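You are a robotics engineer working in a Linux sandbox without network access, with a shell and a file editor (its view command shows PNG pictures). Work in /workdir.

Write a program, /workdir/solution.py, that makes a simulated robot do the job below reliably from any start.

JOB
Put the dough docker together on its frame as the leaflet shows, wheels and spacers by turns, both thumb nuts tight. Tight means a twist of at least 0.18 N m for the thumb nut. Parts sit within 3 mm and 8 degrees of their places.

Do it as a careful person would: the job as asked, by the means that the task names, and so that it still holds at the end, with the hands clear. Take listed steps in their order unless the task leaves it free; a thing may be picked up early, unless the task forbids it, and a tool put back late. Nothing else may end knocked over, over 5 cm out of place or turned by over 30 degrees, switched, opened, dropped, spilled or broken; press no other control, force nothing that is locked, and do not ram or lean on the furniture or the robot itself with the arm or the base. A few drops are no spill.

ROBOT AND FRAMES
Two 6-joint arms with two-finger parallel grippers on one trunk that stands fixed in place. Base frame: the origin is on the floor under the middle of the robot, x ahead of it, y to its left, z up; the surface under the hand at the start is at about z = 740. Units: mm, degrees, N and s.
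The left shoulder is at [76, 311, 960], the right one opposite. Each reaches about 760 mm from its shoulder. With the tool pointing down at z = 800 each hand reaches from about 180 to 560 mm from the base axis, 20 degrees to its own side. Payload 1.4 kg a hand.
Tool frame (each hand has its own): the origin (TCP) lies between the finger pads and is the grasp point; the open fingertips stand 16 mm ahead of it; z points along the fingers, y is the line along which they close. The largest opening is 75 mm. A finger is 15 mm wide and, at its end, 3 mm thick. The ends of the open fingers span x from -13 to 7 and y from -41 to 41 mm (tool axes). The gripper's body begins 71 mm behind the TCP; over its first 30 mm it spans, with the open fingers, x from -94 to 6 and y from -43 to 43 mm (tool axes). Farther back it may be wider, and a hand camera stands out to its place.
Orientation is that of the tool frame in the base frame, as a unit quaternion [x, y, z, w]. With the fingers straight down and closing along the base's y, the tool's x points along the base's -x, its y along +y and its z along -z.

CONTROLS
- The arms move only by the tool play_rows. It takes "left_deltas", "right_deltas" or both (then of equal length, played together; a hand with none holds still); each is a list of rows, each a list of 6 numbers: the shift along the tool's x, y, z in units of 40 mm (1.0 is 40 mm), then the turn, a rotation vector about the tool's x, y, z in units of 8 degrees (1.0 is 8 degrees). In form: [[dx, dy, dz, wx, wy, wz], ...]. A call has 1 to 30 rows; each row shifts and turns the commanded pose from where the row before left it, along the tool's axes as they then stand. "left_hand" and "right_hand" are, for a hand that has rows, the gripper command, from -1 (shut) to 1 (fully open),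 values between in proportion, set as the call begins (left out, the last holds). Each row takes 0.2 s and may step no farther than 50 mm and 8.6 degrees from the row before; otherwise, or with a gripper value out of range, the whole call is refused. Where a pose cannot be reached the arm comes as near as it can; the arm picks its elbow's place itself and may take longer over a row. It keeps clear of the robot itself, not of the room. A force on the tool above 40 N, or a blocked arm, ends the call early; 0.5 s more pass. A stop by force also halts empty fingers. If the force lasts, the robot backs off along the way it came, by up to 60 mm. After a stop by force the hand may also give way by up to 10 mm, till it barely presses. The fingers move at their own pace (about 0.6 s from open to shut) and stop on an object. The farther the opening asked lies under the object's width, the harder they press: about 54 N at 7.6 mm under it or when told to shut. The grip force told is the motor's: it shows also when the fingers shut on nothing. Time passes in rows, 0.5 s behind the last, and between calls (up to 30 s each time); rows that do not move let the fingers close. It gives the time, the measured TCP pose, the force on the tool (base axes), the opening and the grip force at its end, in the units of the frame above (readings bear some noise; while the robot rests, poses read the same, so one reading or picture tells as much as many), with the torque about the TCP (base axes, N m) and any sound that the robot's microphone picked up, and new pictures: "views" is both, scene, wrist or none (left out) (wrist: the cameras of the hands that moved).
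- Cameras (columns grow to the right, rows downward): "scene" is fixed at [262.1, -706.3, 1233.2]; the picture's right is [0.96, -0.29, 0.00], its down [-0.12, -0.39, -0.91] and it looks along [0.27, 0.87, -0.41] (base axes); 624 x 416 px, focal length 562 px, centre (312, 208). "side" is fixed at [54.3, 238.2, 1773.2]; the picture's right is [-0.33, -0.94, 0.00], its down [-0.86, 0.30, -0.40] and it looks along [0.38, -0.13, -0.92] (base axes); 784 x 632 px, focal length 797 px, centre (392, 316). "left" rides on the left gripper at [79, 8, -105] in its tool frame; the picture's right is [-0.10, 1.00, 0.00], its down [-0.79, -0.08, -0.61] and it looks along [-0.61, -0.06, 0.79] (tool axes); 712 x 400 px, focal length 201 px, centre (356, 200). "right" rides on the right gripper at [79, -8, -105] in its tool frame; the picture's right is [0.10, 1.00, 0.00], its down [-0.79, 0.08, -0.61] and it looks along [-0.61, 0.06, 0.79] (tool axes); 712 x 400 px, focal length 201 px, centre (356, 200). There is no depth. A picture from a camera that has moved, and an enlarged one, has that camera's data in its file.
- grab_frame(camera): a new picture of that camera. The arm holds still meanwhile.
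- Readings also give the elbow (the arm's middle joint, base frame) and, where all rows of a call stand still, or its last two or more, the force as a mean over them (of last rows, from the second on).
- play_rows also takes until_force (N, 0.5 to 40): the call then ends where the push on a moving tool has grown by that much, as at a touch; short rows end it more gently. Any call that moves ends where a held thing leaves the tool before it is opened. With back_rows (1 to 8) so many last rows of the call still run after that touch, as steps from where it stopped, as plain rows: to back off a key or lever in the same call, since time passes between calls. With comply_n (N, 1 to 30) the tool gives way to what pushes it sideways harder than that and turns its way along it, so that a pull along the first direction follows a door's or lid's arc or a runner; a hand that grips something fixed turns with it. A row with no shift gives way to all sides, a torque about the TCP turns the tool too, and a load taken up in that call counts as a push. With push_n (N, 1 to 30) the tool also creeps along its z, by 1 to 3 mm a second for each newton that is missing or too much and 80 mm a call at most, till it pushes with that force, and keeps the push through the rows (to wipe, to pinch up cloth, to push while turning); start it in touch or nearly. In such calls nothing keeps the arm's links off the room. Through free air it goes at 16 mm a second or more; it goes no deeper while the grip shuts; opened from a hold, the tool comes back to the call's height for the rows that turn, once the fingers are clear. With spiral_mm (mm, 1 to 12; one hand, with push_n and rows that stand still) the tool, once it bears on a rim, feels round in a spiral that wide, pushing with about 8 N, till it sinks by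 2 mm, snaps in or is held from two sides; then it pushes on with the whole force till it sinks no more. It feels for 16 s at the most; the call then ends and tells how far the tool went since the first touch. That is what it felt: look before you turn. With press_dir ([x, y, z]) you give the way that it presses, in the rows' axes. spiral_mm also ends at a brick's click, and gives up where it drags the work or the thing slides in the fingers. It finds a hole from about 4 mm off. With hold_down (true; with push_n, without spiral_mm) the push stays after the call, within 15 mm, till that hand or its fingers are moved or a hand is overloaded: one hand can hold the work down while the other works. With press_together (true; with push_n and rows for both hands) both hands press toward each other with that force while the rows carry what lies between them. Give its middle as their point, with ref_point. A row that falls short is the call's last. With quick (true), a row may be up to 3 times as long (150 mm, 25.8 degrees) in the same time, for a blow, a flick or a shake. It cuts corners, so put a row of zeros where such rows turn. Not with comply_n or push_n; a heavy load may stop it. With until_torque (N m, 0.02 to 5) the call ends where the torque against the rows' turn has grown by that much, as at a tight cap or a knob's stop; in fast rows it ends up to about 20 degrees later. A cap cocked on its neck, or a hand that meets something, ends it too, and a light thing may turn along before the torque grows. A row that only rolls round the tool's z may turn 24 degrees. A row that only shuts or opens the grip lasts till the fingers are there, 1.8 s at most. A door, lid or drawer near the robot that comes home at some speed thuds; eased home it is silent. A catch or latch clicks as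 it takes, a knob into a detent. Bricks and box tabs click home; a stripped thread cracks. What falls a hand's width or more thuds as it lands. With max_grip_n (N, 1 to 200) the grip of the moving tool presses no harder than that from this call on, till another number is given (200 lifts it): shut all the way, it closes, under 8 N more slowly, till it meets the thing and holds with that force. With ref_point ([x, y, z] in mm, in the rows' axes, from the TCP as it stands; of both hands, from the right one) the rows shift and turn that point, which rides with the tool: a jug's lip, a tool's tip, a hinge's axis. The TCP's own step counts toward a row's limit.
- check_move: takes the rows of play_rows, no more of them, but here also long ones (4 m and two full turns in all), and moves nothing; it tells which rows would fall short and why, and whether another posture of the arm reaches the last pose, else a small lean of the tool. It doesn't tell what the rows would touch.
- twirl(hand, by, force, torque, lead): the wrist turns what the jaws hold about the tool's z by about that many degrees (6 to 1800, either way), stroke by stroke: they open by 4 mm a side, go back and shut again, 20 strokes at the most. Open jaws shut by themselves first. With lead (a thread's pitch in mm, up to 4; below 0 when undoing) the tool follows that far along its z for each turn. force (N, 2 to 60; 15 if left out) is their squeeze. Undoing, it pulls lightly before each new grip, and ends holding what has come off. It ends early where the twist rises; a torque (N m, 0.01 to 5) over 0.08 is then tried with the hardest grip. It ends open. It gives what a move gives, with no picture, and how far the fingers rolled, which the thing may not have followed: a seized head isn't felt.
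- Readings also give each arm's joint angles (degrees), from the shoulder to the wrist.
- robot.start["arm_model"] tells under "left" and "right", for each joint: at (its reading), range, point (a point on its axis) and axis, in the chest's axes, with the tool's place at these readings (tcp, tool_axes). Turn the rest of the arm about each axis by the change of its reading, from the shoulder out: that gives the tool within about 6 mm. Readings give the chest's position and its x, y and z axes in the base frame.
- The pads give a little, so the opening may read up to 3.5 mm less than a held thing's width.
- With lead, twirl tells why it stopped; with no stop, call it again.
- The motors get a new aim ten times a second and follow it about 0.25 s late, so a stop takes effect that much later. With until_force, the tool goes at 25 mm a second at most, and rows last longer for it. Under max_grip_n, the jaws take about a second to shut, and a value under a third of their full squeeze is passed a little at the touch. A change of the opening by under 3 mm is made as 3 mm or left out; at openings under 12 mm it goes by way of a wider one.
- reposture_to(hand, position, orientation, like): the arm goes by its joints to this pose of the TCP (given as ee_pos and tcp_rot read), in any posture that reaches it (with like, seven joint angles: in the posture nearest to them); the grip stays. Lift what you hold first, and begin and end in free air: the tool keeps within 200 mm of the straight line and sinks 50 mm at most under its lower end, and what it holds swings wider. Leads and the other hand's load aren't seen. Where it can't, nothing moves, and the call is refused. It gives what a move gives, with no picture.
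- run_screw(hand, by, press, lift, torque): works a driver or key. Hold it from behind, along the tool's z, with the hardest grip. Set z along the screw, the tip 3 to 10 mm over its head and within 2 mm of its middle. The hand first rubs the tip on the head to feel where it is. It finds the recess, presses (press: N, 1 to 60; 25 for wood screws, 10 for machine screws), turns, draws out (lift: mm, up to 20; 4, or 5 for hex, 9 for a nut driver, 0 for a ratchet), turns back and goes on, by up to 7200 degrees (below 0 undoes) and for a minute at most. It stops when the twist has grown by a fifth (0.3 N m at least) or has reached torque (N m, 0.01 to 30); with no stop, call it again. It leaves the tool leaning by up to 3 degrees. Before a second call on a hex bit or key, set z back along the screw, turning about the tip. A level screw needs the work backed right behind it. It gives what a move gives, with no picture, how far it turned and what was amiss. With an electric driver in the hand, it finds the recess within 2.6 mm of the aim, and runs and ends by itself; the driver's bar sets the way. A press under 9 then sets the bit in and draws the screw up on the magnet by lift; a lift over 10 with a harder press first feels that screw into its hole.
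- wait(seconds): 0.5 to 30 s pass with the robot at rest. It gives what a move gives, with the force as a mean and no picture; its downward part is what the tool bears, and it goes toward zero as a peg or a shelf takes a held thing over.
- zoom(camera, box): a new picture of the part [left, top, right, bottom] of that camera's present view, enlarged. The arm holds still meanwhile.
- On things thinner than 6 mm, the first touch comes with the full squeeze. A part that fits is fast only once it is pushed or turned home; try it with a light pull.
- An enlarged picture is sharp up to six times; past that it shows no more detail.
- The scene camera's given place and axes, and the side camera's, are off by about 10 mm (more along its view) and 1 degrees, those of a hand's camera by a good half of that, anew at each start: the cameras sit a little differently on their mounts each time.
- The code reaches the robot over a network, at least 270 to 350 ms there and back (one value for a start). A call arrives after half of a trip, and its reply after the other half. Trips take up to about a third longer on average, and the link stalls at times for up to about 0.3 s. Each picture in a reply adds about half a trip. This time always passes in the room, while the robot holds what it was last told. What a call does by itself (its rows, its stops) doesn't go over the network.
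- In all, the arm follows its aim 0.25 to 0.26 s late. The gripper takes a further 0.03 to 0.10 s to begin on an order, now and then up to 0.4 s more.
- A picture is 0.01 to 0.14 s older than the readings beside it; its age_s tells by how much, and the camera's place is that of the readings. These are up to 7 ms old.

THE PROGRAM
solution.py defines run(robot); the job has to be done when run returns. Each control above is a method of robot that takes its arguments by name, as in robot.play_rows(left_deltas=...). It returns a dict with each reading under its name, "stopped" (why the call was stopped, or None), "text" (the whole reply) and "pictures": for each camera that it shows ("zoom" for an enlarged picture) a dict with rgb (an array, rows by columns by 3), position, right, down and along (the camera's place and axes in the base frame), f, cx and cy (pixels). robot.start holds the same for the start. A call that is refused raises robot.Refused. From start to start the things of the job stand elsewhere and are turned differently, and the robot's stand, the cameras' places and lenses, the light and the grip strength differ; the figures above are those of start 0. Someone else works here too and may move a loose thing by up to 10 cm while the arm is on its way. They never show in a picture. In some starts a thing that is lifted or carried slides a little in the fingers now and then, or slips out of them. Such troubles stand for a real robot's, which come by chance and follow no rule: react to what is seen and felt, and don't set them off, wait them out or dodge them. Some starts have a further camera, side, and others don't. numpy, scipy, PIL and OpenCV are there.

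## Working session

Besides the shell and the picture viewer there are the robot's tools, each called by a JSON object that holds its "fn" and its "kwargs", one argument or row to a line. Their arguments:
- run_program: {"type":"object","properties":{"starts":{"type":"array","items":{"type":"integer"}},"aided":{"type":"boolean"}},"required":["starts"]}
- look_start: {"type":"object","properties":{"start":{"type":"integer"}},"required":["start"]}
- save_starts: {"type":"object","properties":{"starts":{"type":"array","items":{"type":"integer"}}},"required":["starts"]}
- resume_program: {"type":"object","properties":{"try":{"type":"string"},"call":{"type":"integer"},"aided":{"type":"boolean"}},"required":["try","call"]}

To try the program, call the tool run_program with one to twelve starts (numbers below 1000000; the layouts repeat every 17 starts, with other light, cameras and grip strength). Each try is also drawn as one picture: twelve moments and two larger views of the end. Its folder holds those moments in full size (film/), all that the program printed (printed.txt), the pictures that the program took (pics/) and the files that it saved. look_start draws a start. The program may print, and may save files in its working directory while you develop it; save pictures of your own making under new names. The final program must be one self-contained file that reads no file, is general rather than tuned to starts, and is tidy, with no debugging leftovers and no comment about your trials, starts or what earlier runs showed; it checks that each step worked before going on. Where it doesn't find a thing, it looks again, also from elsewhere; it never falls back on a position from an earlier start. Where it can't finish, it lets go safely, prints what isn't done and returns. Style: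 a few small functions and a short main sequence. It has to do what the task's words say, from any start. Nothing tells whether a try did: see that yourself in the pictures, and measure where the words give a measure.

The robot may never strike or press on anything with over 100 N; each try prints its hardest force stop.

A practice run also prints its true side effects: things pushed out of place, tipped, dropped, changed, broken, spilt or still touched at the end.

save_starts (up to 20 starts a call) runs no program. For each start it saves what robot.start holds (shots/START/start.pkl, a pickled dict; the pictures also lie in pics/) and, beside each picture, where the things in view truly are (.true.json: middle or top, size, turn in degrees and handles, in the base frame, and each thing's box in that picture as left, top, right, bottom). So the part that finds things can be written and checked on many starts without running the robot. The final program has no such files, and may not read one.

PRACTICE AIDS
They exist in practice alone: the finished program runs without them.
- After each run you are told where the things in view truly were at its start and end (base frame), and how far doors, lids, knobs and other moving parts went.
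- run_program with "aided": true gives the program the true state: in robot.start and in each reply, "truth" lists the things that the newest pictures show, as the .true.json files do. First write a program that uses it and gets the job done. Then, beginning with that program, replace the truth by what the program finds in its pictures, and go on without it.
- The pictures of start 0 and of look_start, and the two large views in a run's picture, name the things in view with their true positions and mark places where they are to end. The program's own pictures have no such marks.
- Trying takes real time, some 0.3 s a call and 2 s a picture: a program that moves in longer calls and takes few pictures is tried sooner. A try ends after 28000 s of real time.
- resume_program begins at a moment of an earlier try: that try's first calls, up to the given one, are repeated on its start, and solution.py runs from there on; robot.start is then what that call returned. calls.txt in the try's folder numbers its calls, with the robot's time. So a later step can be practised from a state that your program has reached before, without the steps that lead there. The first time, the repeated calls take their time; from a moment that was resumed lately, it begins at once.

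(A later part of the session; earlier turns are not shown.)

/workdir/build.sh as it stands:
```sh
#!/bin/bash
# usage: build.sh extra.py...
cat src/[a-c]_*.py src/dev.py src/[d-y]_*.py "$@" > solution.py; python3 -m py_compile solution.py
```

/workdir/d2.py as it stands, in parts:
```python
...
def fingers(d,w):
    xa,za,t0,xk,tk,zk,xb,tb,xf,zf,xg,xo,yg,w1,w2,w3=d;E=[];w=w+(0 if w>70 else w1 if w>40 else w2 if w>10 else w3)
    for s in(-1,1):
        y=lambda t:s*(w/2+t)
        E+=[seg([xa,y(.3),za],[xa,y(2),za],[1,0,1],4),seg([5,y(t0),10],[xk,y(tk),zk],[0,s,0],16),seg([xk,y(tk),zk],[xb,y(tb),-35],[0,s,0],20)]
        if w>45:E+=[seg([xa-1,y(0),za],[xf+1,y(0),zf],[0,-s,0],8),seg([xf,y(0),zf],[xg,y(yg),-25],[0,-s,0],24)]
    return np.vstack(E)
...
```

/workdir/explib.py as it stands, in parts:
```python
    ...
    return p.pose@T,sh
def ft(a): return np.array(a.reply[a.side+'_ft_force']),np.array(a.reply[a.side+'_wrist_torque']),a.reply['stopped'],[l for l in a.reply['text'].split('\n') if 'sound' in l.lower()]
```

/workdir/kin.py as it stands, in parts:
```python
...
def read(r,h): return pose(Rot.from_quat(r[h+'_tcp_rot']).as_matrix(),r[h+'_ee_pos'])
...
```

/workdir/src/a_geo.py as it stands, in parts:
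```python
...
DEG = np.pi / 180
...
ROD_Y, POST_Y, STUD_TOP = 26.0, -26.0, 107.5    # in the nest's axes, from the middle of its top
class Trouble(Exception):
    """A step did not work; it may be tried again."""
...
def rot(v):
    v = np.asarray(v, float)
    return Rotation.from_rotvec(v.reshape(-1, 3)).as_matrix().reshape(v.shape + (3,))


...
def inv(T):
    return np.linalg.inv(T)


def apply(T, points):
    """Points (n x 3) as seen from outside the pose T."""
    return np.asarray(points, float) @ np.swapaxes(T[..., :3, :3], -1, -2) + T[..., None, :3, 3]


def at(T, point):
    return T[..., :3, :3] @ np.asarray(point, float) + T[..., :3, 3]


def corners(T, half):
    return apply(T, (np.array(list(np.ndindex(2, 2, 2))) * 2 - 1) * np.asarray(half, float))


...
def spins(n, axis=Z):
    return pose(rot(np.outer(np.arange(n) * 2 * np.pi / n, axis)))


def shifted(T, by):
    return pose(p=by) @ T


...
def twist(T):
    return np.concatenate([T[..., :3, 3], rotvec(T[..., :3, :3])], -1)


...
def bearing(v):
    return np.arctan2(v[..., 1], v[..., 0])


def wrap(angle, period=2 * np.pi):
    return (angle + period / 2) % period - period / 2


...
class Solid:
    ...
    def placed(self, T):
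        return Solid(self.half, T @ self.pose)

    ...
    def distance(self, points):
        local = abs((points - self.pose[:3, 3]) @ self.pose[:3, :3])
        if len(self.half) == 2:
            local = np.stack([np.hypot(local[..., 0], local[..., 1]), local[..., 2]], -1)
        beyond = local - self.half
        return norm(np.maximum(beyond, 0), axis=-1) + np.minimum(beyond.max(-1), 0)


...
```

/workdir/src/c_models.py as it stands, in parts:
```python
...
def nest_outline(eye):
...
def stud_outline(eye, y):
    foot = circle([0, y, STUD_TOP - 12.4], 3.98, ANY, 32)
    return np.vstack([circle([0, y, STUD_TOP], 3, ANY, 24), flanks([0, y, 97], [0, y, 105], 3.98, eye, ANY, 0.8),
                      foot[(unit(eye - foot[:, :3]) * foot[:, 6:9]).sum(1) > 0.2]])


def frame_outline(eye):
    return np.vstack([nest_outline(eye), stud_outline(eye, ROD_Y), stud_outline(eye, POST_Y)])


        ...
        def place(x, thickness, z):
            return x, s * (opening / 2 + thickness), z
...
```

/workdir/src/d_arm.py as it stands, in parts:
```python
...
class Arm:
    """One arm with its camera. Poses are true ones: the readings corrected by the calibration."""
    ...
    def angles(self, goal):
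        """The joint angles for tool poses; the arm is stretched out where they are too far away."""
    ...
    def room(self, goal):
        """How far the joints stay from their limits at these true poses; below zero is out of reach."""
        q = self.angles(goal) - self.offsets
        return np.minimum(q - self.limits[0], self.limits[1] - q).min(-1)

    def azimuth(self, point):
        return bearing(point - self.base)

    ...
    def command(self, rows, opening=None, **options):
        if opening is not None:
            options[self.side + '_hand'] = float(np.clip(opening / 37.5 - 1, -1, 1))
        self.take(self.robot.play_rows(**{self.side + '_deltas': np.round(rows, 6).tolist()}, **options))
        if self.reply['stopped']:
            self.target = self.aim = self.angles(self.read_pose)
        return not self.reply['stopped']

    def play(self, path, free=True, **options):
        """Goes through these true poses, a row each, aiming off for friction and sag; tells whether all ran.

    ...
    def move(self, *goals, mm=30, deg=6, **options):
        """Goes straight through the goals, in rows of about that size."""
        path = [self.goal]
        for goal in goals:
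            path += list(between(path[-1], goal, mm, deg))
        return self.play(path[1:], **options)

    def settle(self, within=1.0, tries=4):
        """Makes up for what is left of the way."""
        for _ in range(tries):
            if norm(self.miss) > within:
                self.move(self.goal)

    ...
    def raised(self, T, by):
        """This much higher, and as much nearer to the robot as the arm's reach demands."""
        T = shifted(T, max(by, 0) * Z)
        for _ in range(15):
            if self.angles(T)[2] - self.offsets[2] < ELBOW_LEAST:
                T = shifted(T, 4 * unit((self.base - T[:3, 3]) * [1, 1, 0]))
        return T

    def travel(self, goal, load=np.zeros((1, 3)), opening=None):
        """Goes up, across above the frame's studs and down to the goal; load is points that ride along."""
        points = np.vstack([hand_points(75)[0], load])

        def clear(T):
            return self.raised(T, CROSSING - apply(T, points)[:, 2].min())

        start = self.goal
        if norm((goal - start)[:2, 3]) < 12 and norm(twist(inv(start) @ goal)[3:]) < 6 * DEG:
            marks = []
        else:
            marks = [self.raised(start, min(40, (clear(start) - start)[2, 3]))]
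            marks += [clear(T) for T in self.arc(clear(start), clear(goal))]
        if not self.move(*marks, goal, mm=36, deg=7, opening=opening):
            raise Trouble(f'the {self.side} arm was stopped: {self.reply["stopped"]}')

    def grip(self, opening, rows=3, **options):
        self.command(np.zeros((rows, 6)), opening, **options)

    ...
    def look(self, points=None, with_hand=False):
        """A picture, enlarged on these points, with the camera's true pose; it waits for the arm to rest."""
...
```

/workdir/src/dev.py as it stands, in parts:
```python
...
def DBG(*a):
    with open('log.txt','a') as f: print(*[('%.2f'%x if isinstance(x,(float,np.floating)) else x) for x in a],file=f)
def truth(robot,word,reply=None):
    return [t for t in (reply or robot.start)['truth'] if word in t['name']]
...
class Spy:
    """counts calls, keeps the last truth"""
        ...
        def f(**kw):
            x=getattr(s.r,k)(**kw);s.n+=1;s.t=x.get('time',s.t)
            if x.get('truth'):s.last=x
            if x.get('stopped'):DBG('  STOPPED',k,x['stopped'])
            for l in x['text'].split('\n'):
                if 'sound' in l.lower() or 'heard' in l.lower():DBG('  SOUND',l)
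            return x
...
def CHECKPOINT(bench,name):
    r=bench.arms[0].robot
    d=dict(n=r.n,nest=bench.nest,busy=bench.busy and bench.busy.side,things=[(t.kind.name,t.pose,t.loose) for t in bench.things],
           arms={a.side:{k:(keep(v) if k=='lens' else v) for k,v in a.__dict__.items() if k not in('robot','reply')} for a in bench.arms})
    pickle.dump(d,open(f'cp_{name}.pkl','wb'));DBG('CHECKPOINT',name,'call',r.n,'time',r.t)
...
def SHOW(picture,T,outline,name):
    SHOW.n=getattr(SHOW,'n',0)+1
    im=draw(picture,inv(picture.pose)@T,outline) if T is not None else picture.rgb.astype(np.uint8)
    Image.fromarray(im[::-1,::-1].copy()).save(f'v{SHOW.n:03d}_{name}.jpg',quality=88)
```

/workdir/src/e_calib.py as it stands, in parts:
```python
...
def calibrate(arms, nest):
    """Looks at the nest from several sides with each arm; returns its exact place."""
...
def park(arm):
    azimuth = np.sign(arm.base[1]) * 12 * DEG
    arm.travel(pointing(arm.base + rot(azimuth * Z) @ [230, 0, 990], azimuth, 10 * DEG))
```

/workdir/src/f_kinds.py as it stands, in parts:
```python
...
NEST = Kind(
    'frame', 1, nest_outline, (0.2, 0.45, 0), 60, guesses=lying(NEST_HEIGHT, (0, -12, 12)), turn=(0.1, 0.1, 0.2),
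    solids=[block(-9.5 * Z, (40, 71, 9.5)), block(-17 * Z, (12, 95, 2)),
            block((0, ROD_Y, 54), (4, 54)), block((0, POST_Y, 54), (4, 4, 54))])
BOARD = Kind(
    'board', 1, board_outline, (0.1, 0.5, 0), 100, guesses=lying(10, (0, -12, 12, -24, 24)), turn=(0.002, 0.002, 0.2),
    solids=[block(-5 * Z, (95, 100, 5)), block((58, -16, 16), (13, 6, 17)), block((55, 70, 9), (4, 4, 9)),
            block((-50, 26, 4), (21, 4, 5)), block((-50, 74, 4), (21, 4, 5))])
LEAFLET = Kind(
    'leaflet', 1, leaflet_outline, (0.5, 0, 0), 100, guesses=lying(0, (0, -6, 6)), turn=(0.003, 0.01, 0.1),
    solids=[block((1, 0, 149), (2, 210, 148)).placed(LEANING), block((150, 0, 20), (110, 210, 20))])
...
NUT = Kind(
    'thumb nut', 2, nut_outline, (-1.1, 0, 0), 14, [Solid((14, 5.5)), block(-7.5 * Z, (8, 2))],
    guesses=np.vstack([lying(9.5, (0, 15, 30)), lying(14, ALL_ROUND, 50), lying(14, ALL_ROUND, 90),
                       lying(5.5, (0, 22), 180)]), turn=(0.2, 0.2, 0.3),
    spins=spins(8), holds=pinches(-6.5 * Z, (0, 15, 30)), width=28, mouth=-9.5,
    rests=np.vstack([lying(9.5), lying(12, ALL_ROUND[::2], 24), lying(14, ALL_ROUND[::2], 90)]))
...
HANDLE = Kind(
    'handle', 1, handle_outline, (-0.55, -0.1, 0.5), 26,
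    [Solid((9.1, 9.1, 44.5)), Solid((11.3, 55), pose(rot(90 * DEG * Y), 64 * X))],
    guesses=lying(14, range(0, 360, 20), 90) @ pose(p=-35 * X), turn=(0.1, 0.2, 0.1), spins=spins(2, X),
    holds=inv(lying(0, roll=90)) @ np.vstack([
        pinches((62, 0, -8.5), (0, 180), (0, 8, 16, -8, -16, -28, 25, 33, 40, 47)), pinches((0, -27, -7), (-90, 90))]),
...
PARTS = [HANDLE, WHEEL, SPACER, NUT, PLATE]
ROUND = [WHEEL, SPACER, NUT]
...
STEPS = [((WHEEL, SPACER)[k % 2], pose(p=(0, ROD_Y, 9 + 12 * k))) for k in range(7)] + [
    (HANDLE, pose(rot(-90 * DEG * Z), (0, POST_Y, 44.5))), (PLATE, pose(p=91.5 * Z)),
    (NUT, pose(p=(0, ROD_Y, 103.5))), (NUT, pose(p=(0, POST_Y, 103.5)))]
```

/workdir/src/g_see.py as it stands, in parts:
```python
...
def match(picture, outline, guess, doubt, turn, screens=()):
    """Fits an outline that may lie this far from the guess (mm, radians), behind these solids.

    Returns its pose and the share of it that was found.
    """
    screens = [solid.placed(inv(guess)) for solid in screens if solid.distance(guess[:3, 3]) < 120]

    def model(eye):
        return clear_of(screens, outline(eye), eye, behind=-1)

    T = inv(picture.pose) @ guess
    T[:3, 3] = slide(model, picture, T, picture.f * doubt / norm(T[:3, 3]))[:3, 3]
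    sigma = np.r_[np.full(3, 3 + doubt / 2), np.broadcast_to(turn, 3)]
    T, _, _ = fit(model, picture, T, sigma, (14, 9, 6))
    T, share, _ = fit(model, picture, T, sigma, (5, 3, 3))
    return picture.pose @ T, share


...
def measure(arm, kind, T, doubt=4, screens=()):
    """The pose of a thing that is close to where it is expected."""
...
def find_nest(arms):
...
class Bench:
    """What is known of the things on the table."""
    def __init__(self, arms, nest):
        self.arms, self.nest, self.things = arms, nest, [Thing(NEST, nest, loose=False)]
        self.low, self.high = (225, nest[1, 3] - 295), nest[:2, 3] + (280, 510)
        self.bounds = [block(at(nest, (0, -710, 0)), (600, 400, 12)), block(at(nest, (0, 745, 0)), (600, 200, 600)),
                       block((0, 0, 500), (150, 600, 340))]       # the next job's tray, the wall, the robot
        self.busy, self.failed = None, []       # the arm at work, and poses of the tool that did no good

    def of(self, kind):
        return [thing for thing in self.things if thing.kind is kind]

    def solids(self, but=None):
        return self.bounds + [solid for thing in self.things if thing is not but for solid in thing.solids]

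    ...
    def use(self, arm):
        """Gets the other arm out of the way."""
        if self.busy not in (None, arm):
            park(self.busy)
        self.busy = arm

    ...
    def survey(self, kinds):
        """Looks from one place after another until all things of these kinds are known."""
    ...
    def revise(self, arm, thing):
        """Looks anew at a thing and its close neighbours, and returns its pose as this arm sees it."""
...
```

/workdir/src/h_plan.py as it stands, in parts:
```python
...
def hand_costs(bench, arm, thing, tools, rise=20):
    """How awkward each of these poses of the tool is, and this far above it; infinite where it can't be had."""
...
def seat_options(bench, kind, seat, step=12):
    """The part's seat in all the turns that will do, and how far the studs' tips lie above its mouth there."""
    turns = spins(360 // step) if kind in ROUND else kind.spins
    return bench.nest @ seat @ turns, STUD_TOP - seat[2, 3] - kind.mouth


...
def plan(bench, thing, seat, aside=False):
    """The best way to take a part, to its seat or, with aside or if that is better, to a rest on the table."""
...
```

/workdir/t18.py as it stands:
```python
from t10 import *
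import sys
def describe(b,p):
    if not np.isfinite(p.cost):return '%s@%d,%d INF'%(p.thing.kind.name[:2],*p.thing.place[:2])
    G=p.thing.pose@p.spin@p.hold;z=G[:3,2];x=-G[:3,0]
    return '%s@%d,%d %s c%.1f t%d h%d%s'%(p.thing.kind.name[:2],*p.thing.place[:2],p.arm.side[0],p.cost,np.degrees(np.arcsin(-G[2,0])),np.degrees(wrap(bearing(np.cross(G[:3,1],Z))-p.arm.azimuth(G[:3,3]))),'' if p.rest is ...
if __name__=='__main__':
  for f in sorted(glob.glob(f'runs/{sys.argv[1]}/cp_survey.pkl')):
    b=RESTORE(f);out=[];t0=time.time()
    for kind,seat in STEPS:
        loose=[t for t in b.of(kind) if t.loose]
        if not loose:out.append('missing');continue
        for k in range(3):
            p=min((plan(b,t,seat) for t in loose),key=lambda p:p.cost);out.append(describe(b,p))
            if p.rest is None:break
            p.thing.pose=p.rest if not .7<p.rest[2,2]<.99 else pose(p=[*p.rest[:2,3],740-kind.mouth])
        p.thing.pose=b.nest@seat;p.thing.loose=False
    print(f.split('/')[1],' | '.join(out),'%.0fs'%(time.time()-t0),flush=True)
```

```bash
cd /workdir; python3 - <<'E'
import re
p='src/d_arm.py';s=open(p).read()
s=s.replace('''        if self.reply['stopped']:
            self.target = self.aim = self.angles(self.read_pose)
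        return not self.reply['stopped']
''','''        if self.reply['stopped']:
            self.target = self.aim = self.angles(self.read_pose)
            if 'until_torque' not in options:
                raise Trouble(f'the {self.side} arm was stopped: {self.reply["stopped"]}')
        return not self.reply['stopped']
''')
s=s.replace('''        if not self.move(*marks, goal, mm=36, deg=7, opening=opening):
            raise Trouble(f'the {self.side} arm was stopped: {self.reply["stopped"]}')
''','''        self.move(*marks, goal, mm=36, deg=7, opening=opening)
''')
open(p,'w').write(s)
p='src/c_models.py';s=open(p).read()
s=s.replace('''def frame_outline(eye):
    return np.vstack([nest_outline(eye), stud_outline(eye, ROD_Y), stud_outline(eye, POST_Y)])
''','''def tips_outline(eye):
    """The upper part of the frame."""
    shafts = nest_outline(eye)
    return np.vstack([shafts[shafts[:, 2] > 65], stud_outline(eye, ROD_Y), stud_outline(eye, POST_Y)])
''')
open(p,'w').write(s)
p='src/g_see.py';s=open(p).read()
s=s.replace("solid.distance(guess[:3, 3]) < 120]","solid.distance(guess[:3, 3]) < 150]")
s=s.replace("        self.busy, self.failed = None, []       # the arm at work, and poses of the tool that did no good",
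"        self.busy = self.load = None        # the arm at work, and what it holds\n        self.failed = []                    # poses of the tool that did no good")
open(p,'w').write(s)
E
cat > src/i_work.py <<'E'
# ---------------------------------------------------------------- taking a part and setting it down

class Load:
    """A part between an arm's fingers."""

    def __init__(self, bench, arm, thing, T):
        self.bench, self.arm, self.thing, self.kind = bench, arm, thing, thing.kind
        self.origin, self.held = arm.goal, inv(arm.pose) @ T

    @property
    def pose(self):
        return self.arm.pose @ self.held

    @property
    def gripped(self):
        return -5.5 < self.arm.opening - self.kind.width < 2.5

    def tool(self, T):
        return T @ inv(self.held)

    def check(self, doubt=4):
        """Sees how the part lies in the fingers."""
        if not self.gripped:
            raise Trouble(f'the {self.kind.name} is not in the fingers')
        seen = measure(self.arm, self.kind, self.pose, doubt, self.bench.screens(self.thing))
        self.held = inv(self.arm.pose) @ seen

    def carry(self, T):
        self.arm.travel(self.tool(T), apply(self.held, self.kind.hull))
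        self.check(8)

    def release(self):
        self.thing.pose, self.bench.load = self.pose, None
        self.arm.grip(self.kind.opening)


def choose(bench, kind, seat):
    """The plan for the handiest part of a kind, or for shifting the handle if that covers the parts."""
    if not bench.loose(kind):
        bench.survey([kind])
    plans = [plan(bench, thing, seat) for thing in bench.loose(kind)]
    if not any(p.cost < np.inf for p in plans):
        plans = [plan(bench, thing, dict(STEPS)[HANDLE], aside=True) for thing in bench.loose(HANDLE)]
    if not any(p.cost < np.inf for p in plans):
        raise Trouble(f'no {kind.name} was found where a hand can take it')
    return min(plans, key=lambda p: p.cost)


def approach(bench, way):
    """Brings the hand over a part; returns where it sees the part, or None if the plan no longer suits."""
    arm, thing, before = way.arm, way.thing, way.thing.pose
    bench.use(arm)
    arm.travel(arm.raised(before @ way.spin @ way.hold, 45), opening=thing.kind.opening)
    seen = bench.revise(arm, thing)
    turns = norm(twist(inv(before @ way.spin) @ thing.pose @ thing.kind.spins)[:, 3:], axis=1)
    way.spin = thing.kind.spins[np.argmin(turns)]
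    cost = hand_costs(bench, arm, thing, (thing.pose @ way.spin @ way.hold)[None])[0]
    DBG('  approach', (seen - before)[:3, 3], np.degrees(turns.min()), 'cost', cost)
    return seen if turns.min() < 12 * DEG and cost < way.cost + 1.5 else None


def take(bench, way, seen):
    arm, thing, kind, hold = way.arm, way.thing, way.thing.kind, way.spin @ way.hold
    arm.move(shifted(seen @ hold, 22 * Z), mm=15)
    arm.move(shifted(seen @ hold, 12 * Z), mm=5)
    seen = measure(arm, kind, seen, 5, bench.screens(thing))
    arm.move(seen @ hold, mm=3)
    arm.settle(1.5, 2)
    DBG('  at hold', arm.miss)
    bench.failed.append(arm.goal)
    bench.load = load = Load(bench, arm, thing, seen)
    arm.grip(0, 6, max_grip_n=kind.squeeze)
    DBG('  width', arm.opening)
    if not load.gripped:
        raise Trouble(f'the fingers missed the {kind.name}')
    arm.move(arm.raised(arm.goal, 35), mm=12)
    load.check(6)
    bench.failed.pop()
    return load


def set_down(bench, load, rest):
    rests = rest @ load.kind.spins
    rest = rests[np.argmin(norm(twist(inv(load.tool(rests)) @ rest @ load.hold)[:, 3:], axis=1))]
    load.carry(shifted(rest, 25 * Z))
    load.arm.move(load.tool(shifted(rest, -Z)), mm=5, free=False)
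    load.release()
    load.arm.move(load.arm.raised(load.arm.goal, 45), mm=12)


def fetch(bench, kind, seat):
    """Gets a part into a hand in such a way that it can be put on the frame."""
    for _ in range(8):
        way = choose(bench, kind, seat)
        DBG('plan', describe(bench, way), 't', way.arm.robot.t)
        if (seen := approach(bench, way)) is not None:
            load = take(bench, way, seen)
            if way.rest is None:
                return load
            load.hold = way.hold
            set_down(bench, load, way.rest)
    raise Trouble(f'no good hold was had on a {kind.name}')


# ---------------------------------------------------------------- putting a part on the frame

class Descent:
    """The way of a part down its stud. Depths are those of its mouth below the stud's tip."""

    def __init__(self, bench, load, seat):
        self.bench, self.load, self.arm, self.frame = bench, load, load.arm, bench.nest
        seats, self.full = seat_options(bench, load.kind, seat, 6)
        gaps = np.arange(1, max(2, self.full - 30), 8)
        tools = load.tool(shifted(seats, gaps[:, None, None] * Z))
        costs = hand_costs(bench, self.arm, load.thing, tools) + gaps[:, None] / 12
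        costs += np.where(self.arm.room(load.tool(shifted(seats, (self.full + 12) * Z))) > DEG, 0, np.inf)
        costs += np.square(wrap(bearing(-tools[..., :3, 0]) - self.arm.azimuth(seats[0, :3, 3])) / (50 * DEG)) * (load.kind in ROUND)
        if costs.min() == np.inf:
            raise Trouble(f'the {load.kind.name} lies badly in the fingers')
        g, s = np.unravel_index(np.argmin(costs), costs.shape)
        self.seat, self.last = seats[s], self.full - gaps[g]
        self.tip = at(bench.nest, (*seat[:2, 3], STUD_TOP))
        self.shift = np.zeros(3)
        DBG('  descent cost', costs.min(), 'gap', gaps[g], 'heading', np.degrees(bearing(-tools[g, s, :3, 0])))

    def pose(self, depth):
        return shifted(self.seat, self.shift + (self.full - depth) * Z)

    @property
    def error(self):
        """From the stud's tip to the part's mouth."""
        return at(self.load.pose, self.load.kind.mouth * Z) - self.tip - self.shift

    def go(self, depth, aside=(0, 0, 0), **options):
        self.arm.move(self.load.tool(shifted(self.pose(depth), aside)), **options)

    def sight(self):
        """Finds the stud as the camera now sees it."""
        nest, load = self.bench.nest, self.load
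        picture = self.arm.look(corners(shifted(nest, self.shift + 90 * Z), (10, 35, 25)))
        screens = self.bench.screens(load.thing)[len(NEST.solids):] + [s.placed(load.pose) for s in load.kind.solids]
        seen, share = match(picture, tips_outline, shifted(nest, self.shift), 4, 0.005, screens)
        SHOW(picture, seen, tips_outline, 'tips')
        if share > 0.5:
            self.shift = at(seen @ inv(nest), self.tip) - self.tip
        DBG('  sight', share, self.shift, 'error', self.error, TRUE_ERROR(self))

    def enter(self):
        """Lines the part up and tries it on the stud, until it goes on."""
        self.load.carry(self.pose(-14))
        self.sight()
        for _ in range(16):
            self.go(-8, mm=3)
            self.go(-2.5, mm=2)
            self.load.check()
            self.sight()
            if norm(self.error[:2]) < 1.3:
                self.arm.move(shifted(self.arm.goal, -self.error * [0.5, 0.5, 1] - 5.5 * Z), mm=1.5, free=False)
                DBG('  peck', self.error)
                if self.error[2] < -2.5:
                    return
        raise Trouble(f'the {self.load.kind.name} would not go on its stud')

    def lower(self):
        """Lets the part down, easing it over the stud's shoulders; tells whether it came all the way."""
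        for depth in [d for d in (17, 24, 36, 50, 66, 82) if d < self.last - 3] + [self.last]:
            for k in range(8):
                aside = 0.35 * np.sqrt(k) * rot(2.4 * k * Z) @ X
                if k:
                    self.go(-self.error[2] - 4, aside, mm=2, free=False)
                self.go(depth, aside, mm=1.5 if depth < 30 else 4, free=False)
                DBG('  lower', depth, k, self.error, self.arm.reply[self.arm.side + '_ft_force'])
                if -self.error[2] > depth - 3:
                    break
                if k == 0: self.sight()
            else:
                return False
        return True


def put_on(bench, kind, seat):
    load = fetch(bench, kind, seat)
    descent, arm, thing = Descent(bench, load, seat), load.arm, load.thing
    descent.enter()
    if kind is not NUT:
        descent.lower()
    load.release()
    seen = measure(arm, kind, descent.pose(descent.full), 6, bench.screens(thing))
    DBG('SEATED', kind.name, (seen - descent.pose(descent.full))[:3, 3], 't', arm.robot.t)
    thing.pose, thing.loose = shifted(seen, -descent.shift), False
    arm.move(shifted(arm.goal, max(30, descent.last) * Z), mm=10)


def recover(bench):
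    """Puts back what the hand holds, and lifts the hand."""
    arm, load = bench.busy, bench.load
    if load and load.gripped:
        arm.travel(shifted(load.origin, 2 * Z), apply(load.held, load.kind.hull))
    if load:
        load.release()
    arm.move(arm.raised(arm.goal, 45), mm=12)


def persist(bench, step, *arguments):
    for _ in range(5):
        try:
            return step(bench, *arguments)
        except Trouble as trouble:
            DBG('TROUBLE', trouble)
            last = trouble
            recover(bench)
    raise last


E
python3 - <<'E'
p='/workdir/src/g_see.py';s=open(p).read()
s=s.replace('''    def solids(self, but=None):
        return self.bounds''','''    def loose(self, kind):
        return [thing for thing in self.of(kind) if thing.loose]

    def solids(self, but=None):
        return self.bounds''')
open(p,'w').write(s)
p='/workdir/src/dev.py';s=open(p).read()
s+='''def describe(b,p):
    if not np.isfinite(p.cost):return '%s@%d,%d INF'%(p.thing.kind.name[:2],*p.thing.place[:2])
    G=p.thing.pose@p.spin@p.hold
    return '%s@%d,%d %s c%.1f t%d h%d%s'%(p.thing.kind.name[:2],*p.thing.place[:2],p.arm.side[0],p.cost,np.degrees(np.arcsin(-G[2,0])),np.degrees(wrap(bearing(np.cross(G[:3,1],Z))-p.arm.azimuth(G[:3,3]))),'' if p.rest is None else ' ->%d,%d y%d T%d'%(*p.rest[:2,3],np.degrees(bearing(p.rest[:3,0])),np.degrees(np.arccos(p.rest[2,2]))))
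def TRUE_ERROR(d):
    try:
        r=d.arm.robot;word=d.load.kind.name.split()[-1];p=d.load.pose[:3,3]
        n=min(truth(r,word,r.last),key=lambda t:norm(np.array(t['centre'])-p));f=truth(r,'frame',r.last)[0]
        return 'true',(np.array(n['centre'])-np.array(f['centre'])).tolist(),'tilts',n['tilt'],f['tilt']
    except Exception as x:return ''


'''
open(p,'w').write(s)
E
cat > exp11.py <<'E'
def run(robot):
    robot=Spy(robot)
    arms=[Arm(robot,h) for h in('left','right')]
    for a in arms:park(a)
    nest=find_nest(arms);nest=calibrate(arms,nest);DBG('nest',nest[:3,3],robot.t)
    bench=Bench(arms,nest);bench.survey([LEAFLET,BOARD]+PARTS)
    CHECKPOINT(bench,'survey')
    try:
        for k,(kind,seat) in enumerate(STEPS[:9]):
            persist(bench,put_on,kind,seat)
            CHECKPOINT(bench,f'step{k}')
    except Trouble as t:print('gave up',k,t)
    for a in arms:park(a)
    print(robot.t,time.process_time())
E
./build.sh exp11.py; sed -i 's/^def describe/def describe_old/' t18.py
```

```text
(no output)
```

{"fn": "run_program", "kwargs": {
  "starts": [2,3,7,11],
  "aided": true
}}

```text
start 2: the program ran to its end; ended at 896 s after 463 calls; force stops 0; side effects: none; picture: runs/013_start2/film.png
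truly, at the start (base frame, mm): spiked wheel middle [378.0, -121.0, 746.0], turned 34.0 degrees; spacer ring middle [513.0, -270.0, 746.0], turned -109.0 degrees; spiked wheel middle [636.0, -166.0, 746.0], turned 154.0 degrees; spacer ring middle [604.0, 17.0, 746.0], turned 113.0 degrees; spiked wheel middle [432.0, -298.0, 746.0], turned -140.0 degrees; spacer ring middle [400.0, -190.0, 746.0], turned -151.0 degrees; spiked wheel middle [597.0, -309.0, 746.0], turned -87.0 degrees; docker handle middle [382.0, 111.0, 751.0], turned 93.0 degrees; side plate middle [511.0, 289.0, 761.0], turned -95.0 degrees; thumb nut middle [348.0, 297.0, 747.0], turned -174.0 degrees; thumb nut middle [557.0, 214.0, 757.0], turned -159.0 degrees; dough docker frame middle [507.0, -60.0, 810.0], turned -90.0 degrees; mozzarella slice middle [460.0, -398.0, 754.0], turned -30.0 degrees; black olive middle [526.0, -398.0, 757.0], turned 7.0 degrees; parts board middle [556.0, 235.0, 762.0], turned -95.0 degrees; mozzarella slice middle [457.0, -462.0, 754.0], turned 30.0 degrees
truly, at the end (base frame, mm): spiked wheel middle [507.0, -34.0, 768.0], turned 35.0 degrees; spacer ring middle [508.0, -34.0, 780.0], turned -83.0 degrees; spiked wheel middle [508.0, -34.0, 816.0], turned 158.0 degrees; spacer ring middle [508.0, -34.0, 828.0], turned 109.0 degrees; spiked wheel middle [508.0, -34.0, 840.0], turned -89.0 degrees; spacer ring middle [508.0, -34.0, 804.0], turned 151.0 degrees; spiked wheel middle [507.0, -34.0, 792.0], turned -100.0 degrees; docker handle middle [695.0, -252.0, 768.0], turned 111.0 degrees; side plate middle [511.0, 289.0, 761.0], turned -95.0 degrees; thumb nut middle [348.0, 297.0, 747.0], turned -174.0 degrees; thumb nut middle [557.0, 214.0, 757.0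], turned -159.0 degrees; mozzarella slice middle [460.0, -398.0, 754.0], turned -30.0 degrees; mozzarella slice middle [457.0, -462.0, 754.0], turned 30.0 degrees; black olive middle [526.0, -398.0, 757.0], turned 7.0 degrees; mushroom cap middle [523.0, -462.0, 756.0], turned 67.0 degrees; prep board middle [557.0, -430.0, 744.0], turned -90.0 degrees
gave up 7 no handle was found where a hand can take it
895.4 39.136363302

start 3: the program ran to its end; ended at 1071 s after 581 calls; force stops 0; side effects: docker frame tipped; picture: runs/013_start3/film.png
truly, at the start (base frame, mm): spiked wheel middle [412.0, -171.0, 746.0], turned 179.0 degrees; spacer ring middle [419.0, 16.0, 746.0], turned 146.0 degrees; spiked wheel middle [535.0, -211.0, 746.0], turned 5.0 degrees; spacer ring middle [615.0, -182.0, 746.0], turned 146.0 degrees; spiked wheel middle [331.0, -166.0, 746.0], turned 169.0 degrees; spacer ring middle [639.0, -227.0, 746.0], turned -132.0 degrees; spiked wheel middle [597.0, -295.0, 746.0], turned -73.0 degrees; docker handle middle [637.0, 100.0, 751.0], turned 65.0 degrees; side plate middle [501.0, 283.0, 761.0], turned -99.0 degrees; thumb nut middle [364.0, 242.0, 747.0], turned -34.0 degrees; thumb nut middle [520.0, 204.0, 757.0], turned 159.0 degrees; dough docker frame middle [507.0, -60.0, 810.0], turned -90.0 degrees; mozzarella slice middle [460.0, -398.0, 754.0], turned -30.0 degrees; parts board middle [543.0, 226.0, 762.0], turned -99.0 degrees; black olive middle [526.0, -398.0, 757.0], turned 7.0 degrees; mozzarella slice middle [457.0, -462.0, 754.0], turned 30.0 degrees
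truly, at the end (base frame, mm): spiked wheel middle [649.0, -53.0, 746.0], turned 43.0 degrees; spacer ring middle [565.0, -36.0, 777.0], turned 93.0 degrees; spiked wheel middle [578.0, -36.0, 773.0], turned -121.0 degrees; spacer ring middle [614.0, -39.0, 764.0], turned -38.0 degrees; spiked wheel middle [540.0, -34.0, 784.0], turned 45.0 degrees; spacer ring middle [589.0, -37.0, 770.0], turned -81.0 degrees; spiked wheel middle [601.0, -38.0, 767.0], turned -109.0 degrees; docker handle middle [544.0, -149.0, 756.0], turned 21.0 degrees; side plate middle [501.0, 283.0, 761.0], turned -99.0 degrees; thumb nut middle [364.0, 242.0, 747.0], turned -34.0 degrees; thumb nut middle [520.0, 204.0, 757.0], turned 159.0 degrees; dough docker frame middle [577.0, -61.0, 765.0], turned -99.0 degrees; mozzarella slice middle [460.0, -398.0, 754.0], turned -30.0 degrees; black olive middle [526.0, -398.0, 757.0], turned 7.0 degrees; black olive middle [592.0, -398.0, 757.0], turned 44.0 degrees; prep board middle [557.0, -430.0, 744.0], turned -90.0 degrees
gave up 7 the fingers missed the handle
1070.4 63.307686391

start 7: the program ran to its end; ended at 1388 s after 626 calls; force stops 0; side effects: none; picture: runs/013_start7/film.png
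truly, at the start (base frame, mm): spiked wheel middle [367.0, -127.0, 746.0], turned -43.0 degrees; spacer ring middle [509.0, 103.0, 746.0], turned 147.0 degrees; spiked wheel middle [609.0, -175.0, 746.0], turned 36.0 degrees; spacer ring middle [406.0, 17.0, 746.0], turned 134.0 degrees; spiked wheel middle [349.0, -296.0, 746.0], turned 124.0 degrees; spacer ring middle [354.0, 138.0, 746.0], turned -153.0 degrees; spiked wheel middle [450.0, -247.0, 746.0], turned 158.0 degrees; docker handle middle [570.0, 326.0, 761.0], turned 14.0 degrees; side plate middle [430.0, 326.0, 761.0], turned -90.0 degrees; thumb nut middle [414.0, 66.0, 747.0], turned 50.0 degrees; thumb nut middle [616.0, -62.0, 747.0], turned -125.0 degrees; dough docker frame middle [507.0, -60.0, 810.0], turned -90.0 degrees; mozzarella slice middle [460.0, -398.0, 754.0], turned -30.0 degrees; parts board middle [481.0, 276.0, 762.0], turned -90.0 degrees; black olive middle [526.0, -398.0, 757.0], turned 7.0 degrees; mozzarella slice middle [457.0, -462.0, 754.0], turned 30.0 degrees
truly, at the end (base frame, mm): spiked wheel middle [506.0, -33.0, 768.0], turned -48.0 degrees; spacer ring middle [507.0, -33.0, 828.0], turned 154.0 degrees; spiked wheel middle [507.0, -34.0, 816.0], turned 31.0 degrees; spacer ring middle [507.0, -34.0, 780.0], turned 60.0 degrees; spiked wheel middle [507.0, -33.0, 840.0], turned -153.0 degrees; spacer ring middle [507.0, -33.0, 804.0], turned -174.0 degrees; spiked wheel middle [506.0, -33.0, 792.0], turned -174.0 degrees; docker handle middle [703.0, 229.0, 769.0], turned 75.0 degrees; side plate middle [430.0, 326.0, 761.0], turned -90.0 degrees; thumb nut middle [414.0, 66.0, 747.0], turned 50.0 degrees; thumb nut middle [610.0, -44.0, 747.0], turned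 158.0 degrees; mozzarella slice middle [460.0, -398.0, 754.0], turned -30.0 degrees; mozzarella slice middle [457.0, -462.0, 754.0], turned 30.0 degrees; parts board middle [481.0, 276.0, 762.0], turned -90.0 degrees; black olive middle [526.0, -398.0, 757.0], turned 7.0 degrees; mushroom cap middle [523.0, -462.0, 756.0], turned 67.0 degrees
gave up 7 the handle is not where it should be
1387.6 51.903012048

start 11: the program ran to its end; ended at 548 s after 346 calls; force stops 0; side effects: none; picture: runs/013_start11/film.png
truly, at the start (base frame, mm): spiked wheel middle [515.0, -138.0, 746.0], turned -106.0 degrees; spacer ring middle [438.0, -23.0, 746.0], turned -55.0 degrees; spiked wheel middle [629.0, -149.0, 746.0], turned -62.0 degrees; spacer ring middle [462.0, 40.0, 746.0], turned -131.0 degrees; spiked wheel middle [374.0, -254.0, 746.0], turned 86.0 degrees; spacer ring middle [704.0, 179.0, 746.0], turned 107.0 degrees; spiked wheel middle [566.0, -246.0, 746.0], turned 171.0 degrees; docker handle middle [570.0, 364.0, 760.0], turned -100.0 degrees; side plate middle [503.0, 302.0, 761.0], turned -89.0 degrees; thumb nut middle [388.0, -8.0, 747.0], turned -22.0 degrees; thumb nut middle [507.0, 177.0, 757.0], turned 61.0 degrees; mozzarella slice middle [510.0, -348.0, 754.0], turned -30.0 degrees; dough docker frame middle [557.0, -10.0, 810.0], turned -90.0 degrees; mozzarella slice middle [507.0, -412.0, 754.0], turned 30.0 degrees; black olive middle [576.0, -348.0, 757.0], turned 7.0 degrees; parts board middle [554.0, 253.0, 762.0], turned -89.0 degrees
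truly, at the end (base frame, mm): spiked wheel middle [558.0, 17.0, 840.0], turned -96.0 degrees; spacer ring middle [558.0, 17.0, 780.0], turned -25.0 degrees; spiked wheel middle [558.0, 17.0, 792.0], turned -83.0 degrees; spacer ring middle [557.0, 16.0, 804.0], turned -101.0 degrees; spiked wheel middle [558.0, 17.0, 816.0], turned 157.0 degrees; spacer ring middle [557.0, 16.0, 828.0], turned 79.0 degrees; spiked wheel middle [557.0, 16.0, 768.0], turned -179.0 degrees; docker handle middle [570.0, 365.0, 760.0], turned -99.0 degrees; side plate middle [491.0, 300.0, 761.0], turned -79.0 degrees; thumb nut middle [388.0, -8.0, 747.0], turned -22.0 degrees; thumb nut middle [507.0, 177.0, 757.0], turned 61.0 degrees; parts board middle [554.0, 253.0, 762.0], turned -89.0 degrees; mozzarella slice middle [510.0, -348.0, 754.0], turned -30.0 degrees; mozzarella slice middle [507.0, -412.0, 754.0], turned 30.0 degrees; black olive middle [576.0, -348.0, 757.0], turned 7.0 degrees; mushroom cap middle [573.0, -412.0, 756.0], turned 67.0 degrees
gave up 7 the fingers missed the handle
547.7 39.261338693
```

```bash
cd /workdir; sed -n '/CHECKPOINT survey/,/CHECKPOINT step1/p' runs/013_start11/log.txt | cut -c1-170; echo ....; sed -n '/CHECKPOINT step6/,$p' runs/013_start11/log.txt | cut -c1-170 | head -40
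```

```text
CHECKPOINT survey call 57 time 62.60
plan wh@503,-132 l c1.1 t37 h3 t 62.60
  identify wheel [ 503.27 -132.7 ] 0.55 None
TROUBLE a wheel is no longer where it was
plan wh@554,-239 r c1.1 t37 h-15 t 83.50
  identify wheel [ 554.14 -239.33] 0.80 [ 554.77 -244.04  745.84]
  approach [ 0.63 -4.71 -0.24] 0.50 cost 0.52
  measure wheel 0.91 [ 0.24 -2.37 -0.09] [ 0.01 -0.03 -0.18]
  at hold [ 0.37 -0.54 -0.03]
  width 31.50
  measure wheel 0.87 [-0.04 -1.01 -0.37] [-0.63  0.34  0.18]
  descent cost 3.70 gap 25.00 heading 0.11
  measure wheel 0.85 [ 0.55 -0.22 -0.12] [-0.06  0.09  0.04]
  sight 0.97 [ 1.81 -0.64  1.62] error [-4.34  3.5  14.96] ('true', [-5.0, 30.0, 78.0], 'tilts', 1, 0)
  measure wheel 0.86 [ 0.54  0.12 -0.18] [ 0.04  0.15 -0.06]
  sight 0.97 [ 2.74 -1.71  1.8 ] error [ 0.49 -0.1   2.74] ('true', [0.0, 26.0, 65.0], 'tilts', 0, 0)
  peck [ 0.25 -0.06 -4.  ]
  lower 17 0 [  2.91  -0.06 -13.29] [0.7, 0.8, 1.7]
  sight 0.90 [ 4.87 -1.55  1.92] error [  1.25   0.07 -13.01] ('true', [2.0, 26.0, 49.0], 'tilts', 1, 2)
  lower 17 1 [  3.11  -0.03 -12.94] [0.5, 0.5, 1.8]
  lower 17 2 [  2.47  -0.45 -12.64] [4.4, 4.9, 2.2]
  lower 17 3 [  3.85   1.39 -12.28] [4.3, 2.8, 2.4]
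  lower 17 4 [  6.1    1.44 -12.57] [2.4, 3.1, 3.8]
  lower 17 5 [  4.82  -0.73 -13.52] [-5.2, -3.6, 1.7]
  lower 17 6 [  0.17   0.14 -19.37] [0.6, 0.8, -0.1]
  lower 24 0 [  0.65  -1.37 -25.67] [-0.9, 0.2, 1.0]
  lower 36 0 [ -1.08  -0.11 -36.43] [-5.8, -3.9, -0.4]
  lower 50 0 [  0.41  -0.94 -49.  ] [1.6, 1.4, 0.8]
  lower 66 0 [  0.08  -0.69 -66.72] [0.5, 1.2, 1.4]
  lower 79.50 0 [ -1.03  -1.06 -80.38] [-0.1, 1.2, 1.7]
  measure wheel 0.88 [-3.08 -0.59 -0.31] [-0.13  0.06  1.66]
SEATED wheel [-3.08 -0.59 -0.31] t 153.50
CHECKPOINT step0 call 102 time 156.50
plan sp@425,-20 l c1.5 t38 h-19 t 156.50
  identify spacer [425.77 -20.4 ] 0.99 [422.46 -24.36 746.03]
  neighbour thumb nut 0.82 [-3.69 -3.    0.47]
  approach [-3.3  -3.96 -0.03] 0.36 cost 0.93
  measure spacer 1.00 [-0.49  1.1   0.46] [0.32 0.17 0.  ]
  at hold [-0.06  0.32 -0.65]
  width 17.50
  measure spacer 1.00 [ 0.02  0.52 -0.53] [-0.2   0.04  0.  ]
  descent cost 0.93 gap 1.00 heading -29.12
  measure spacer 0.98 [ 0.58  0.23 -0.23] [0.04 0.01 0.  ]
  sight 0.99 [ 0.93  0.02 -0.17] error [-1.38 -2.84 15.72] ('true', [-2.0, 23.0, 79.0], 'tilts', 0, 0)
  measure spacer 1.00 [ 0.05  0.25 -0.38] [ 0.04 -0.07 -0.  ]
  sight 0.93 [ 0.53 -0.1  -0.32] error [0.68 0.84 4.75] ('true', [1.0, 27.0, 67.0], 'tilts', 0, 0)
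  peck [-0.61 -0.6  -7.85]
  lower 17 0 [  0.33   0.07 -16.97] [0.6, 0.0, 0.9]
  lower 24 0 [ -0.19  -0.3  -24.35] [-0.5, -1.5, -0.1]
  lower 36 0 [  0.41   0.22 -37.22] [-1.9, 1.3, 0.9]
  lower 50 0 [ -0.34  -0.26 -50.91] [-0.8, -0.2, 1.5]
  lower 66 0 [ -0.58   0.44 -67.08] [-1.0, 1.1, 0.5]
  lower 82 0 [ -0.69   0.65 -83.45] [-0.5, -0.8, 1.0]
  lower 91.50 0 [ -0.22   0.29 -91.87] [0.1, -0.1, 0.3]
  measure spacer 0.95 [-0.81  0.06 -0.13] [-0.21 -0.15 -0.  ]
SEATED spacer [-0.81  0.06 -0.13] t 201.80
CHECKPOINT step1 call 131 time 205.20
....
CHECKPOINT step6 call 282 time 447.40
plan ha@562,421 l c2.5 t17 h-106 t 447.40
  identify handle [562.68 421.27] 0.96 [563.12 421.18 750.38]
  neighbour board 0.98 [1.8  1.11 2.57]
  approach [ 0.45 -0.09 -0.64] 0.90 cost 1.85
  measure handle 0.97 [ 0.2   0.07 -1.12] [-0.61 -0.22 -0.1 ]
  at hold [-7.22 -0.97 73.  ]
  width 0.00
TROUBLE the fingers missed the handle
plan ha@564,422 l c5.5 t18 h-107 t 466.40
  identify handle [564.59 422.02] 0.92 [562.44 420.05 746.  ]
  neighbour board 0.99 [0.02 0.45 1.  ]
  approach [-2.15 -1.96 -6.2 ] 2.06 cost 1.76
  measure handle 0.95 [0.71 1.53 3.57] [-0.27 -0.28 -1.74]
  at hold [ 2.09  0.18 50.55]
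  width 0.00
TROUBLE the fingers missed the handle
plan ha@561,421 l c9.9 t36 h74 ->320,167 y89 T89 t 482.90
  identify handle [561.61 421.33] 0.91 [561.29 422.47 749.72]
  neighbour board 0.91 [-2.35  0.42 -1.57]
  approach [-0.32  1.14  4.2 ] 1.10 cost 0.87
  measure handle 0.87 [-1.18  0.59 -0.32] [ 1.06  0.89 -0.09]
  at hold [-38.76 -23.35   0.57]
  width 0.00
TROUBLE the fingers missed the handle
plan ha@560,425 l c7.0 t45 h-23 ->380,-102 y-90 T89 t 508.80
  identify handle [560.77 425.94] 0.96 [573.61 422.6  760.37]
  neighbour board 0.96 [ 2.05 -2.73 -0.  ]
  approach [12.85 -3.34 11.88] 1.06 cost 0.64
  measure handle 0.34 [3.25 1.   0.08] [-0.03  0.8  -0.02]
TROUBLE the handle is not where it should be
plan ha@573,422 l c5.8 t23 h-23 ->317,151 y-59 T89 t 523.90
  identify handle [573.61 422.6 ] 0.77 [569.25 420.48 750.41]
  neighbour board 0.98 [5.28 1.24 2.59]
  approach [-4.37 -2.12 -2.96] 1.80 cost 0.97
  measure handle 0.96 [-4.32  3.15 -0.73] [ 0.88  0.2  -0.28]
  at hold [ 12.67 -76.01  91.46]
  width 0.00
TROUBLE the fingers missed the handle
```

```bash
cd /workdir; for s in 2 3; do echo == $s; sed -n '/CHECKPOINT step6/,$p' runs/013_start$s/log.txt | cut -c1-170 | head -48; done
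```

```text
== 2
CHECKPOINT step6 call 344 time 492.50
plan ha@386,58 l c5.5 t40 h37 ->301,-38 y-30 T89 t 492.50
  identify handle [386.17  58.51] 0.90 [384.14  53.41 751.03]
  approach [-2.04 -5.1  -0.23] 0.47 cost 0.58
  measure handle 0.95 [-1.35 -0.84  0.11] [ 0.12 -0.22  0.05]
  at hold [ 0.65 -0.09 -0.82]
  width 17.50
  measure handle 0.88 [0.44 0.14 0.04] [-0.43  0.24  0.23]
  measure handle 0.89 [ 0.37  1.12 -0.33] [ 0.09 -0.28 -0.1 ]
plan ha@301,-38 l c1.4 t25 h21 t 533.30
  identify handle [301.69 -38.97] 0.92 [302.39 -40.69 752.4 ]
  approach [ 0.7  -1.72 -0.39] 2.92 cost 0.93
  measure handle 0.95 [-0.86 -0.48  0.23] [-0.68 -0.51 -0.2 ]
  at hold [0.11 0.29 0.05]
  width 22.00
  measure handle 0.98 [-0.21  0.02  0.44] [-0.18  0.63  0.26]
  descent cost 0.97 gap 1.00 heading -114.89
  measure handle 0.96 [1.71 1.36 0.44] [-0.31 -0.71  0.14]
  sight 0.23 [0. 0. 0.] error [ 0.28 -1.51 98.78] ('true', [2.0, -80.0, 111.0], 'tilts', 178, 0)
  measure handle 0.95 [ 1.23  0.57 -1.21] [ 0.06 -0.24 -0.04]
  sight 0.48 [0. 0. 0.] error [ 0.7   0.72 89.44] ('true', [2.0, -80.0, 102.0], 'tilts', 178, 0)
  peck [-6.04  1.82 80.8 ]
  measure handle 0.98 [0.84 1.11 1.1 ] [ 0.15 -1.42  0.28]
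  sight 0.36 [0. 0. 0.] error [ 0.21 -0.09 94.3 ] ('true', [2.0, -79.0, 107.0], 'tilts', 178, 0)
  peck [-4.8   3.07 82.05]
  measure handle 0.97 [1.37 0.65 0.07] [ 0.08 -0.4   0.41]
  sight 0.49 [0. 0. 0.] error [-0.01 -0.16 92.94] ('true', [2.0, -80.0, 106.0], 'tilts', 179, 0)
  peck [-3.86  4.34 81.67]
  measure handle 0.98 [ 1.29  0.82 -0.12] [0.42 0.01 0.26]
  sight 0.50 [-2.85 -2.66 -2.76] error [ 2.73  5.26 94.39] ('true', [2.0, -76.0, 105.0], 'tilts', 178, 0)
  measure handle 0.97 [ 0.65  0.61 -0.22] [ 0.26  0.08 -0.02]
  sight 0.50 [-2.85 -2.66 -2.76] error [-0.47  0.98 90.06] ('true', [1.0, -80.0, 100.0], 'tilts', 179, 0)
  peck [-0.48  1.26 -3.57]
  lower 17 0 [ 0.09 -0.48 69.2 ] [0.9, -1.2, -2.6]
  sight 0.36 [-2.85 -2.66 -2.76] error [ 0.9  -0.16 69.24] ('true', [1.0, -82.0, 79.0], 'tilts', 179, 0)
  lower 17 1 [-2.25 -1.3  89.37] [-2.2, 3.7, 3.9]
  lower 17 2 [-0.09  0.14 89.87] [-0.7, 0.8, 2.1]
  lower 17 3 [ 6.33  4.03 89.92] [-2.0, -0.2, 3.2]
  lower 17 4 [ 7.05  4.97 89.64] [-2.8, 3.2, 3.3]
  lower 17 5 [14.19  7.42 75.13] [-0.8, 2.0, 0.3]
  lower 17 6 [14.15  8.13 74.54] [0.5, -1.3, -0.8]
  lower 17 7 [13.78  7.11 75.34] [-0.2, 0.4, 0.1]
  measure handle 0.16 [3.1  2.31 4.73] [-0.07  0.4   0.91]
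TROUBLE the handle is not where it should be
TROUBLE no handle was found where a hand can take it
TROUBLE no handle was found where a hand can take it
TROUBLE no handle was found where a hand can take it
TROUBLE no handle was found where a hand can take it
== 3
CHECKPOINT step6 call 390 time 542.40
plan ha@613,62 l c5.6 t45 h0 ->321,-15 y29 T89 t 542.40
  identify handle [613.24  62.63] 0.86 [615.55  56.73 749.43]
  neighbour board 0.39 [ 7.61 -4.99 -6.07]
  approach [ 2.31 -5.9  -1.84] 0.21 cost 0.63
  measure handle 0.90 [-0.81 -0.54  0.73] [-0.4  -0.05 -0.05]
  at hold [ 0.35 -0.03 -0.84]
  width 17.70
  measure handle 0.96 [0.   0.53 0.73] [ 0.19 -0.11 -0.  ]
  measure handle 0.80 [-0.37 -0.37 -2.16] [0.78 0.25 0.02]
plan ha@322,-14 l c1.3 t15 h72 t 580.30
  identify handle [322.11 -14.05] 0.86 [323.66 -13.7  751.24]
  approach [ 1.55  0.35 -2.66] 3.98 cost 0.98
  measure handle 0.91 [-1.18 -1.28  0.4 ] [-0.11 -0.22  0.04]
  at hold [-0.    1.22 -0.24]
  width 22.00
  measure handle 0.98 [-1.36  0.9   0.51] [-0.07 -0.1  -0.22]
  descent cost 0.84 gap 1.00 heading -105.13
  measure handle 0.95 [0.13 0.83 0.13] [-0.37  0.07 -0.02]
  sight 0.25 [0. 0. 0.] error [-0.62 -2.71 95.93] ('true', [1.0, -82.0, 106.0], 'tilts', 178, 0)
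  measure handle 0.95 [-0.03  0.8  -0.82] [0.09 0.17 0.09]
  sight 0.65 [ 0.44 -2.37 -3.98] error [-0.6   2.79 96.08] ('true', [1.0, -81.0, 104.0], 'tilts', 179, 0)
  measure handle 0.96 [0.52 0.57 0.02] [0.03 0.07 0.08]
  sight 0.76 [ 0.19 -2.36 -3.72] error [ 0.41  1.09 92.41] ('true', [2.0, -83.0, 101.0], 'tilts', 179, 0)
  peck [ 4.21 -0.04 -0.84]
  measure handle 0.68 [6.06 0.82 0.55] [-1.02 -0.69  6.23]
  sight 0.18 [ 0.19 -2.36 -3.72] error [ 8.59  0.79 94.43] ('true', [-58.0, -75.0, 145.0], 'tilts', 173, 103)
  measure handle 0.70 [ 1.78  0.9  -0.22] [2.74 0.18 0.82]
  sight 0.16 [ 0.19 -2.36 -3.72] error [-1.49  1.94 91.06] ('true', [-61.0, -75.0, 142.0], 'tilts', 173, 103)
  measure handle 0.97 [ 1.93  1.09 -0.14] [4.49 0.2  0.98]
  sight 0.18 [ 0.19 -2.36 -3.72] error [-0.55  0.33 95.54] ('true', [-59.0, -77.0, 147.0], 'tilts', 175, 103)
  peck [-0.97 -4.25  7.33]
  measure handle 0.97 [ 0.35  0.86 -0.45] [ 0.11  0.34 -0.  ]
  sight 0.04 [ 0.19 -2.36 -3.72] error [-0.87 -0.58 92.62] ('true', [-66.0, -79.0, 143.0], 'tilts', 179, 102)
  peck [-0.8   0.19  9.55]
  measure handle 0.98 [ 0.37  0.87 -0.48] [0.07 0.32 0.05]
  sight 0.04 [ 0.19 -2.36 -3.72] error [-2.61  3.57 91.32] ('true', [-67.0, -73.0, 144.0], 'tilts', 179, 105)
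  measure handle 0.97 [-0.26  0.31 -0.43] [-0.07  0.01  0.23]
  sight 0.08 [ 0.19 -2.36 -3.72] error [ 0.25  0.24 90.86] ('true', [-65.0, -77.0, 144.0], 'tilts', 179, 105)
  peck [-3.23 -1.97  4.64]
  measure handle 0.98 [-0.04  0.59 -0.04] [ 0.07  0.26 -0.06]
  sight 0.06 [ 0.19 -2.36 -3.72] error [-0.22  0.21 89.97] ('true', [-70.0, -80.0, 143.0], 'tilts', 179, 105)
  peck [-3.17 -1.46  2.26]
  measure handle 0.97 [ 0.41  1.07 -0.12] [-0.07  0.18  0.04]
  sight 0.10 [ 0.19 -2.36 -3.72] error [-1.12  1.6  95.85] ('true', [-70.0, -79.0, 149.0], 'tilts', 179, 105)
  measure handle 0.98 [ 0.31  0.77 -0.79] [-0.02  0.17 -0.06]
  sight 0.10 [ 0.19 -2.36 -3.72] error [ 0.01 -0.31 93.71] ('true', [-68.0, -81.0, 147.0], 'tilts', 179, 105)
  peck [-3.38  0.55 -7.07]
```

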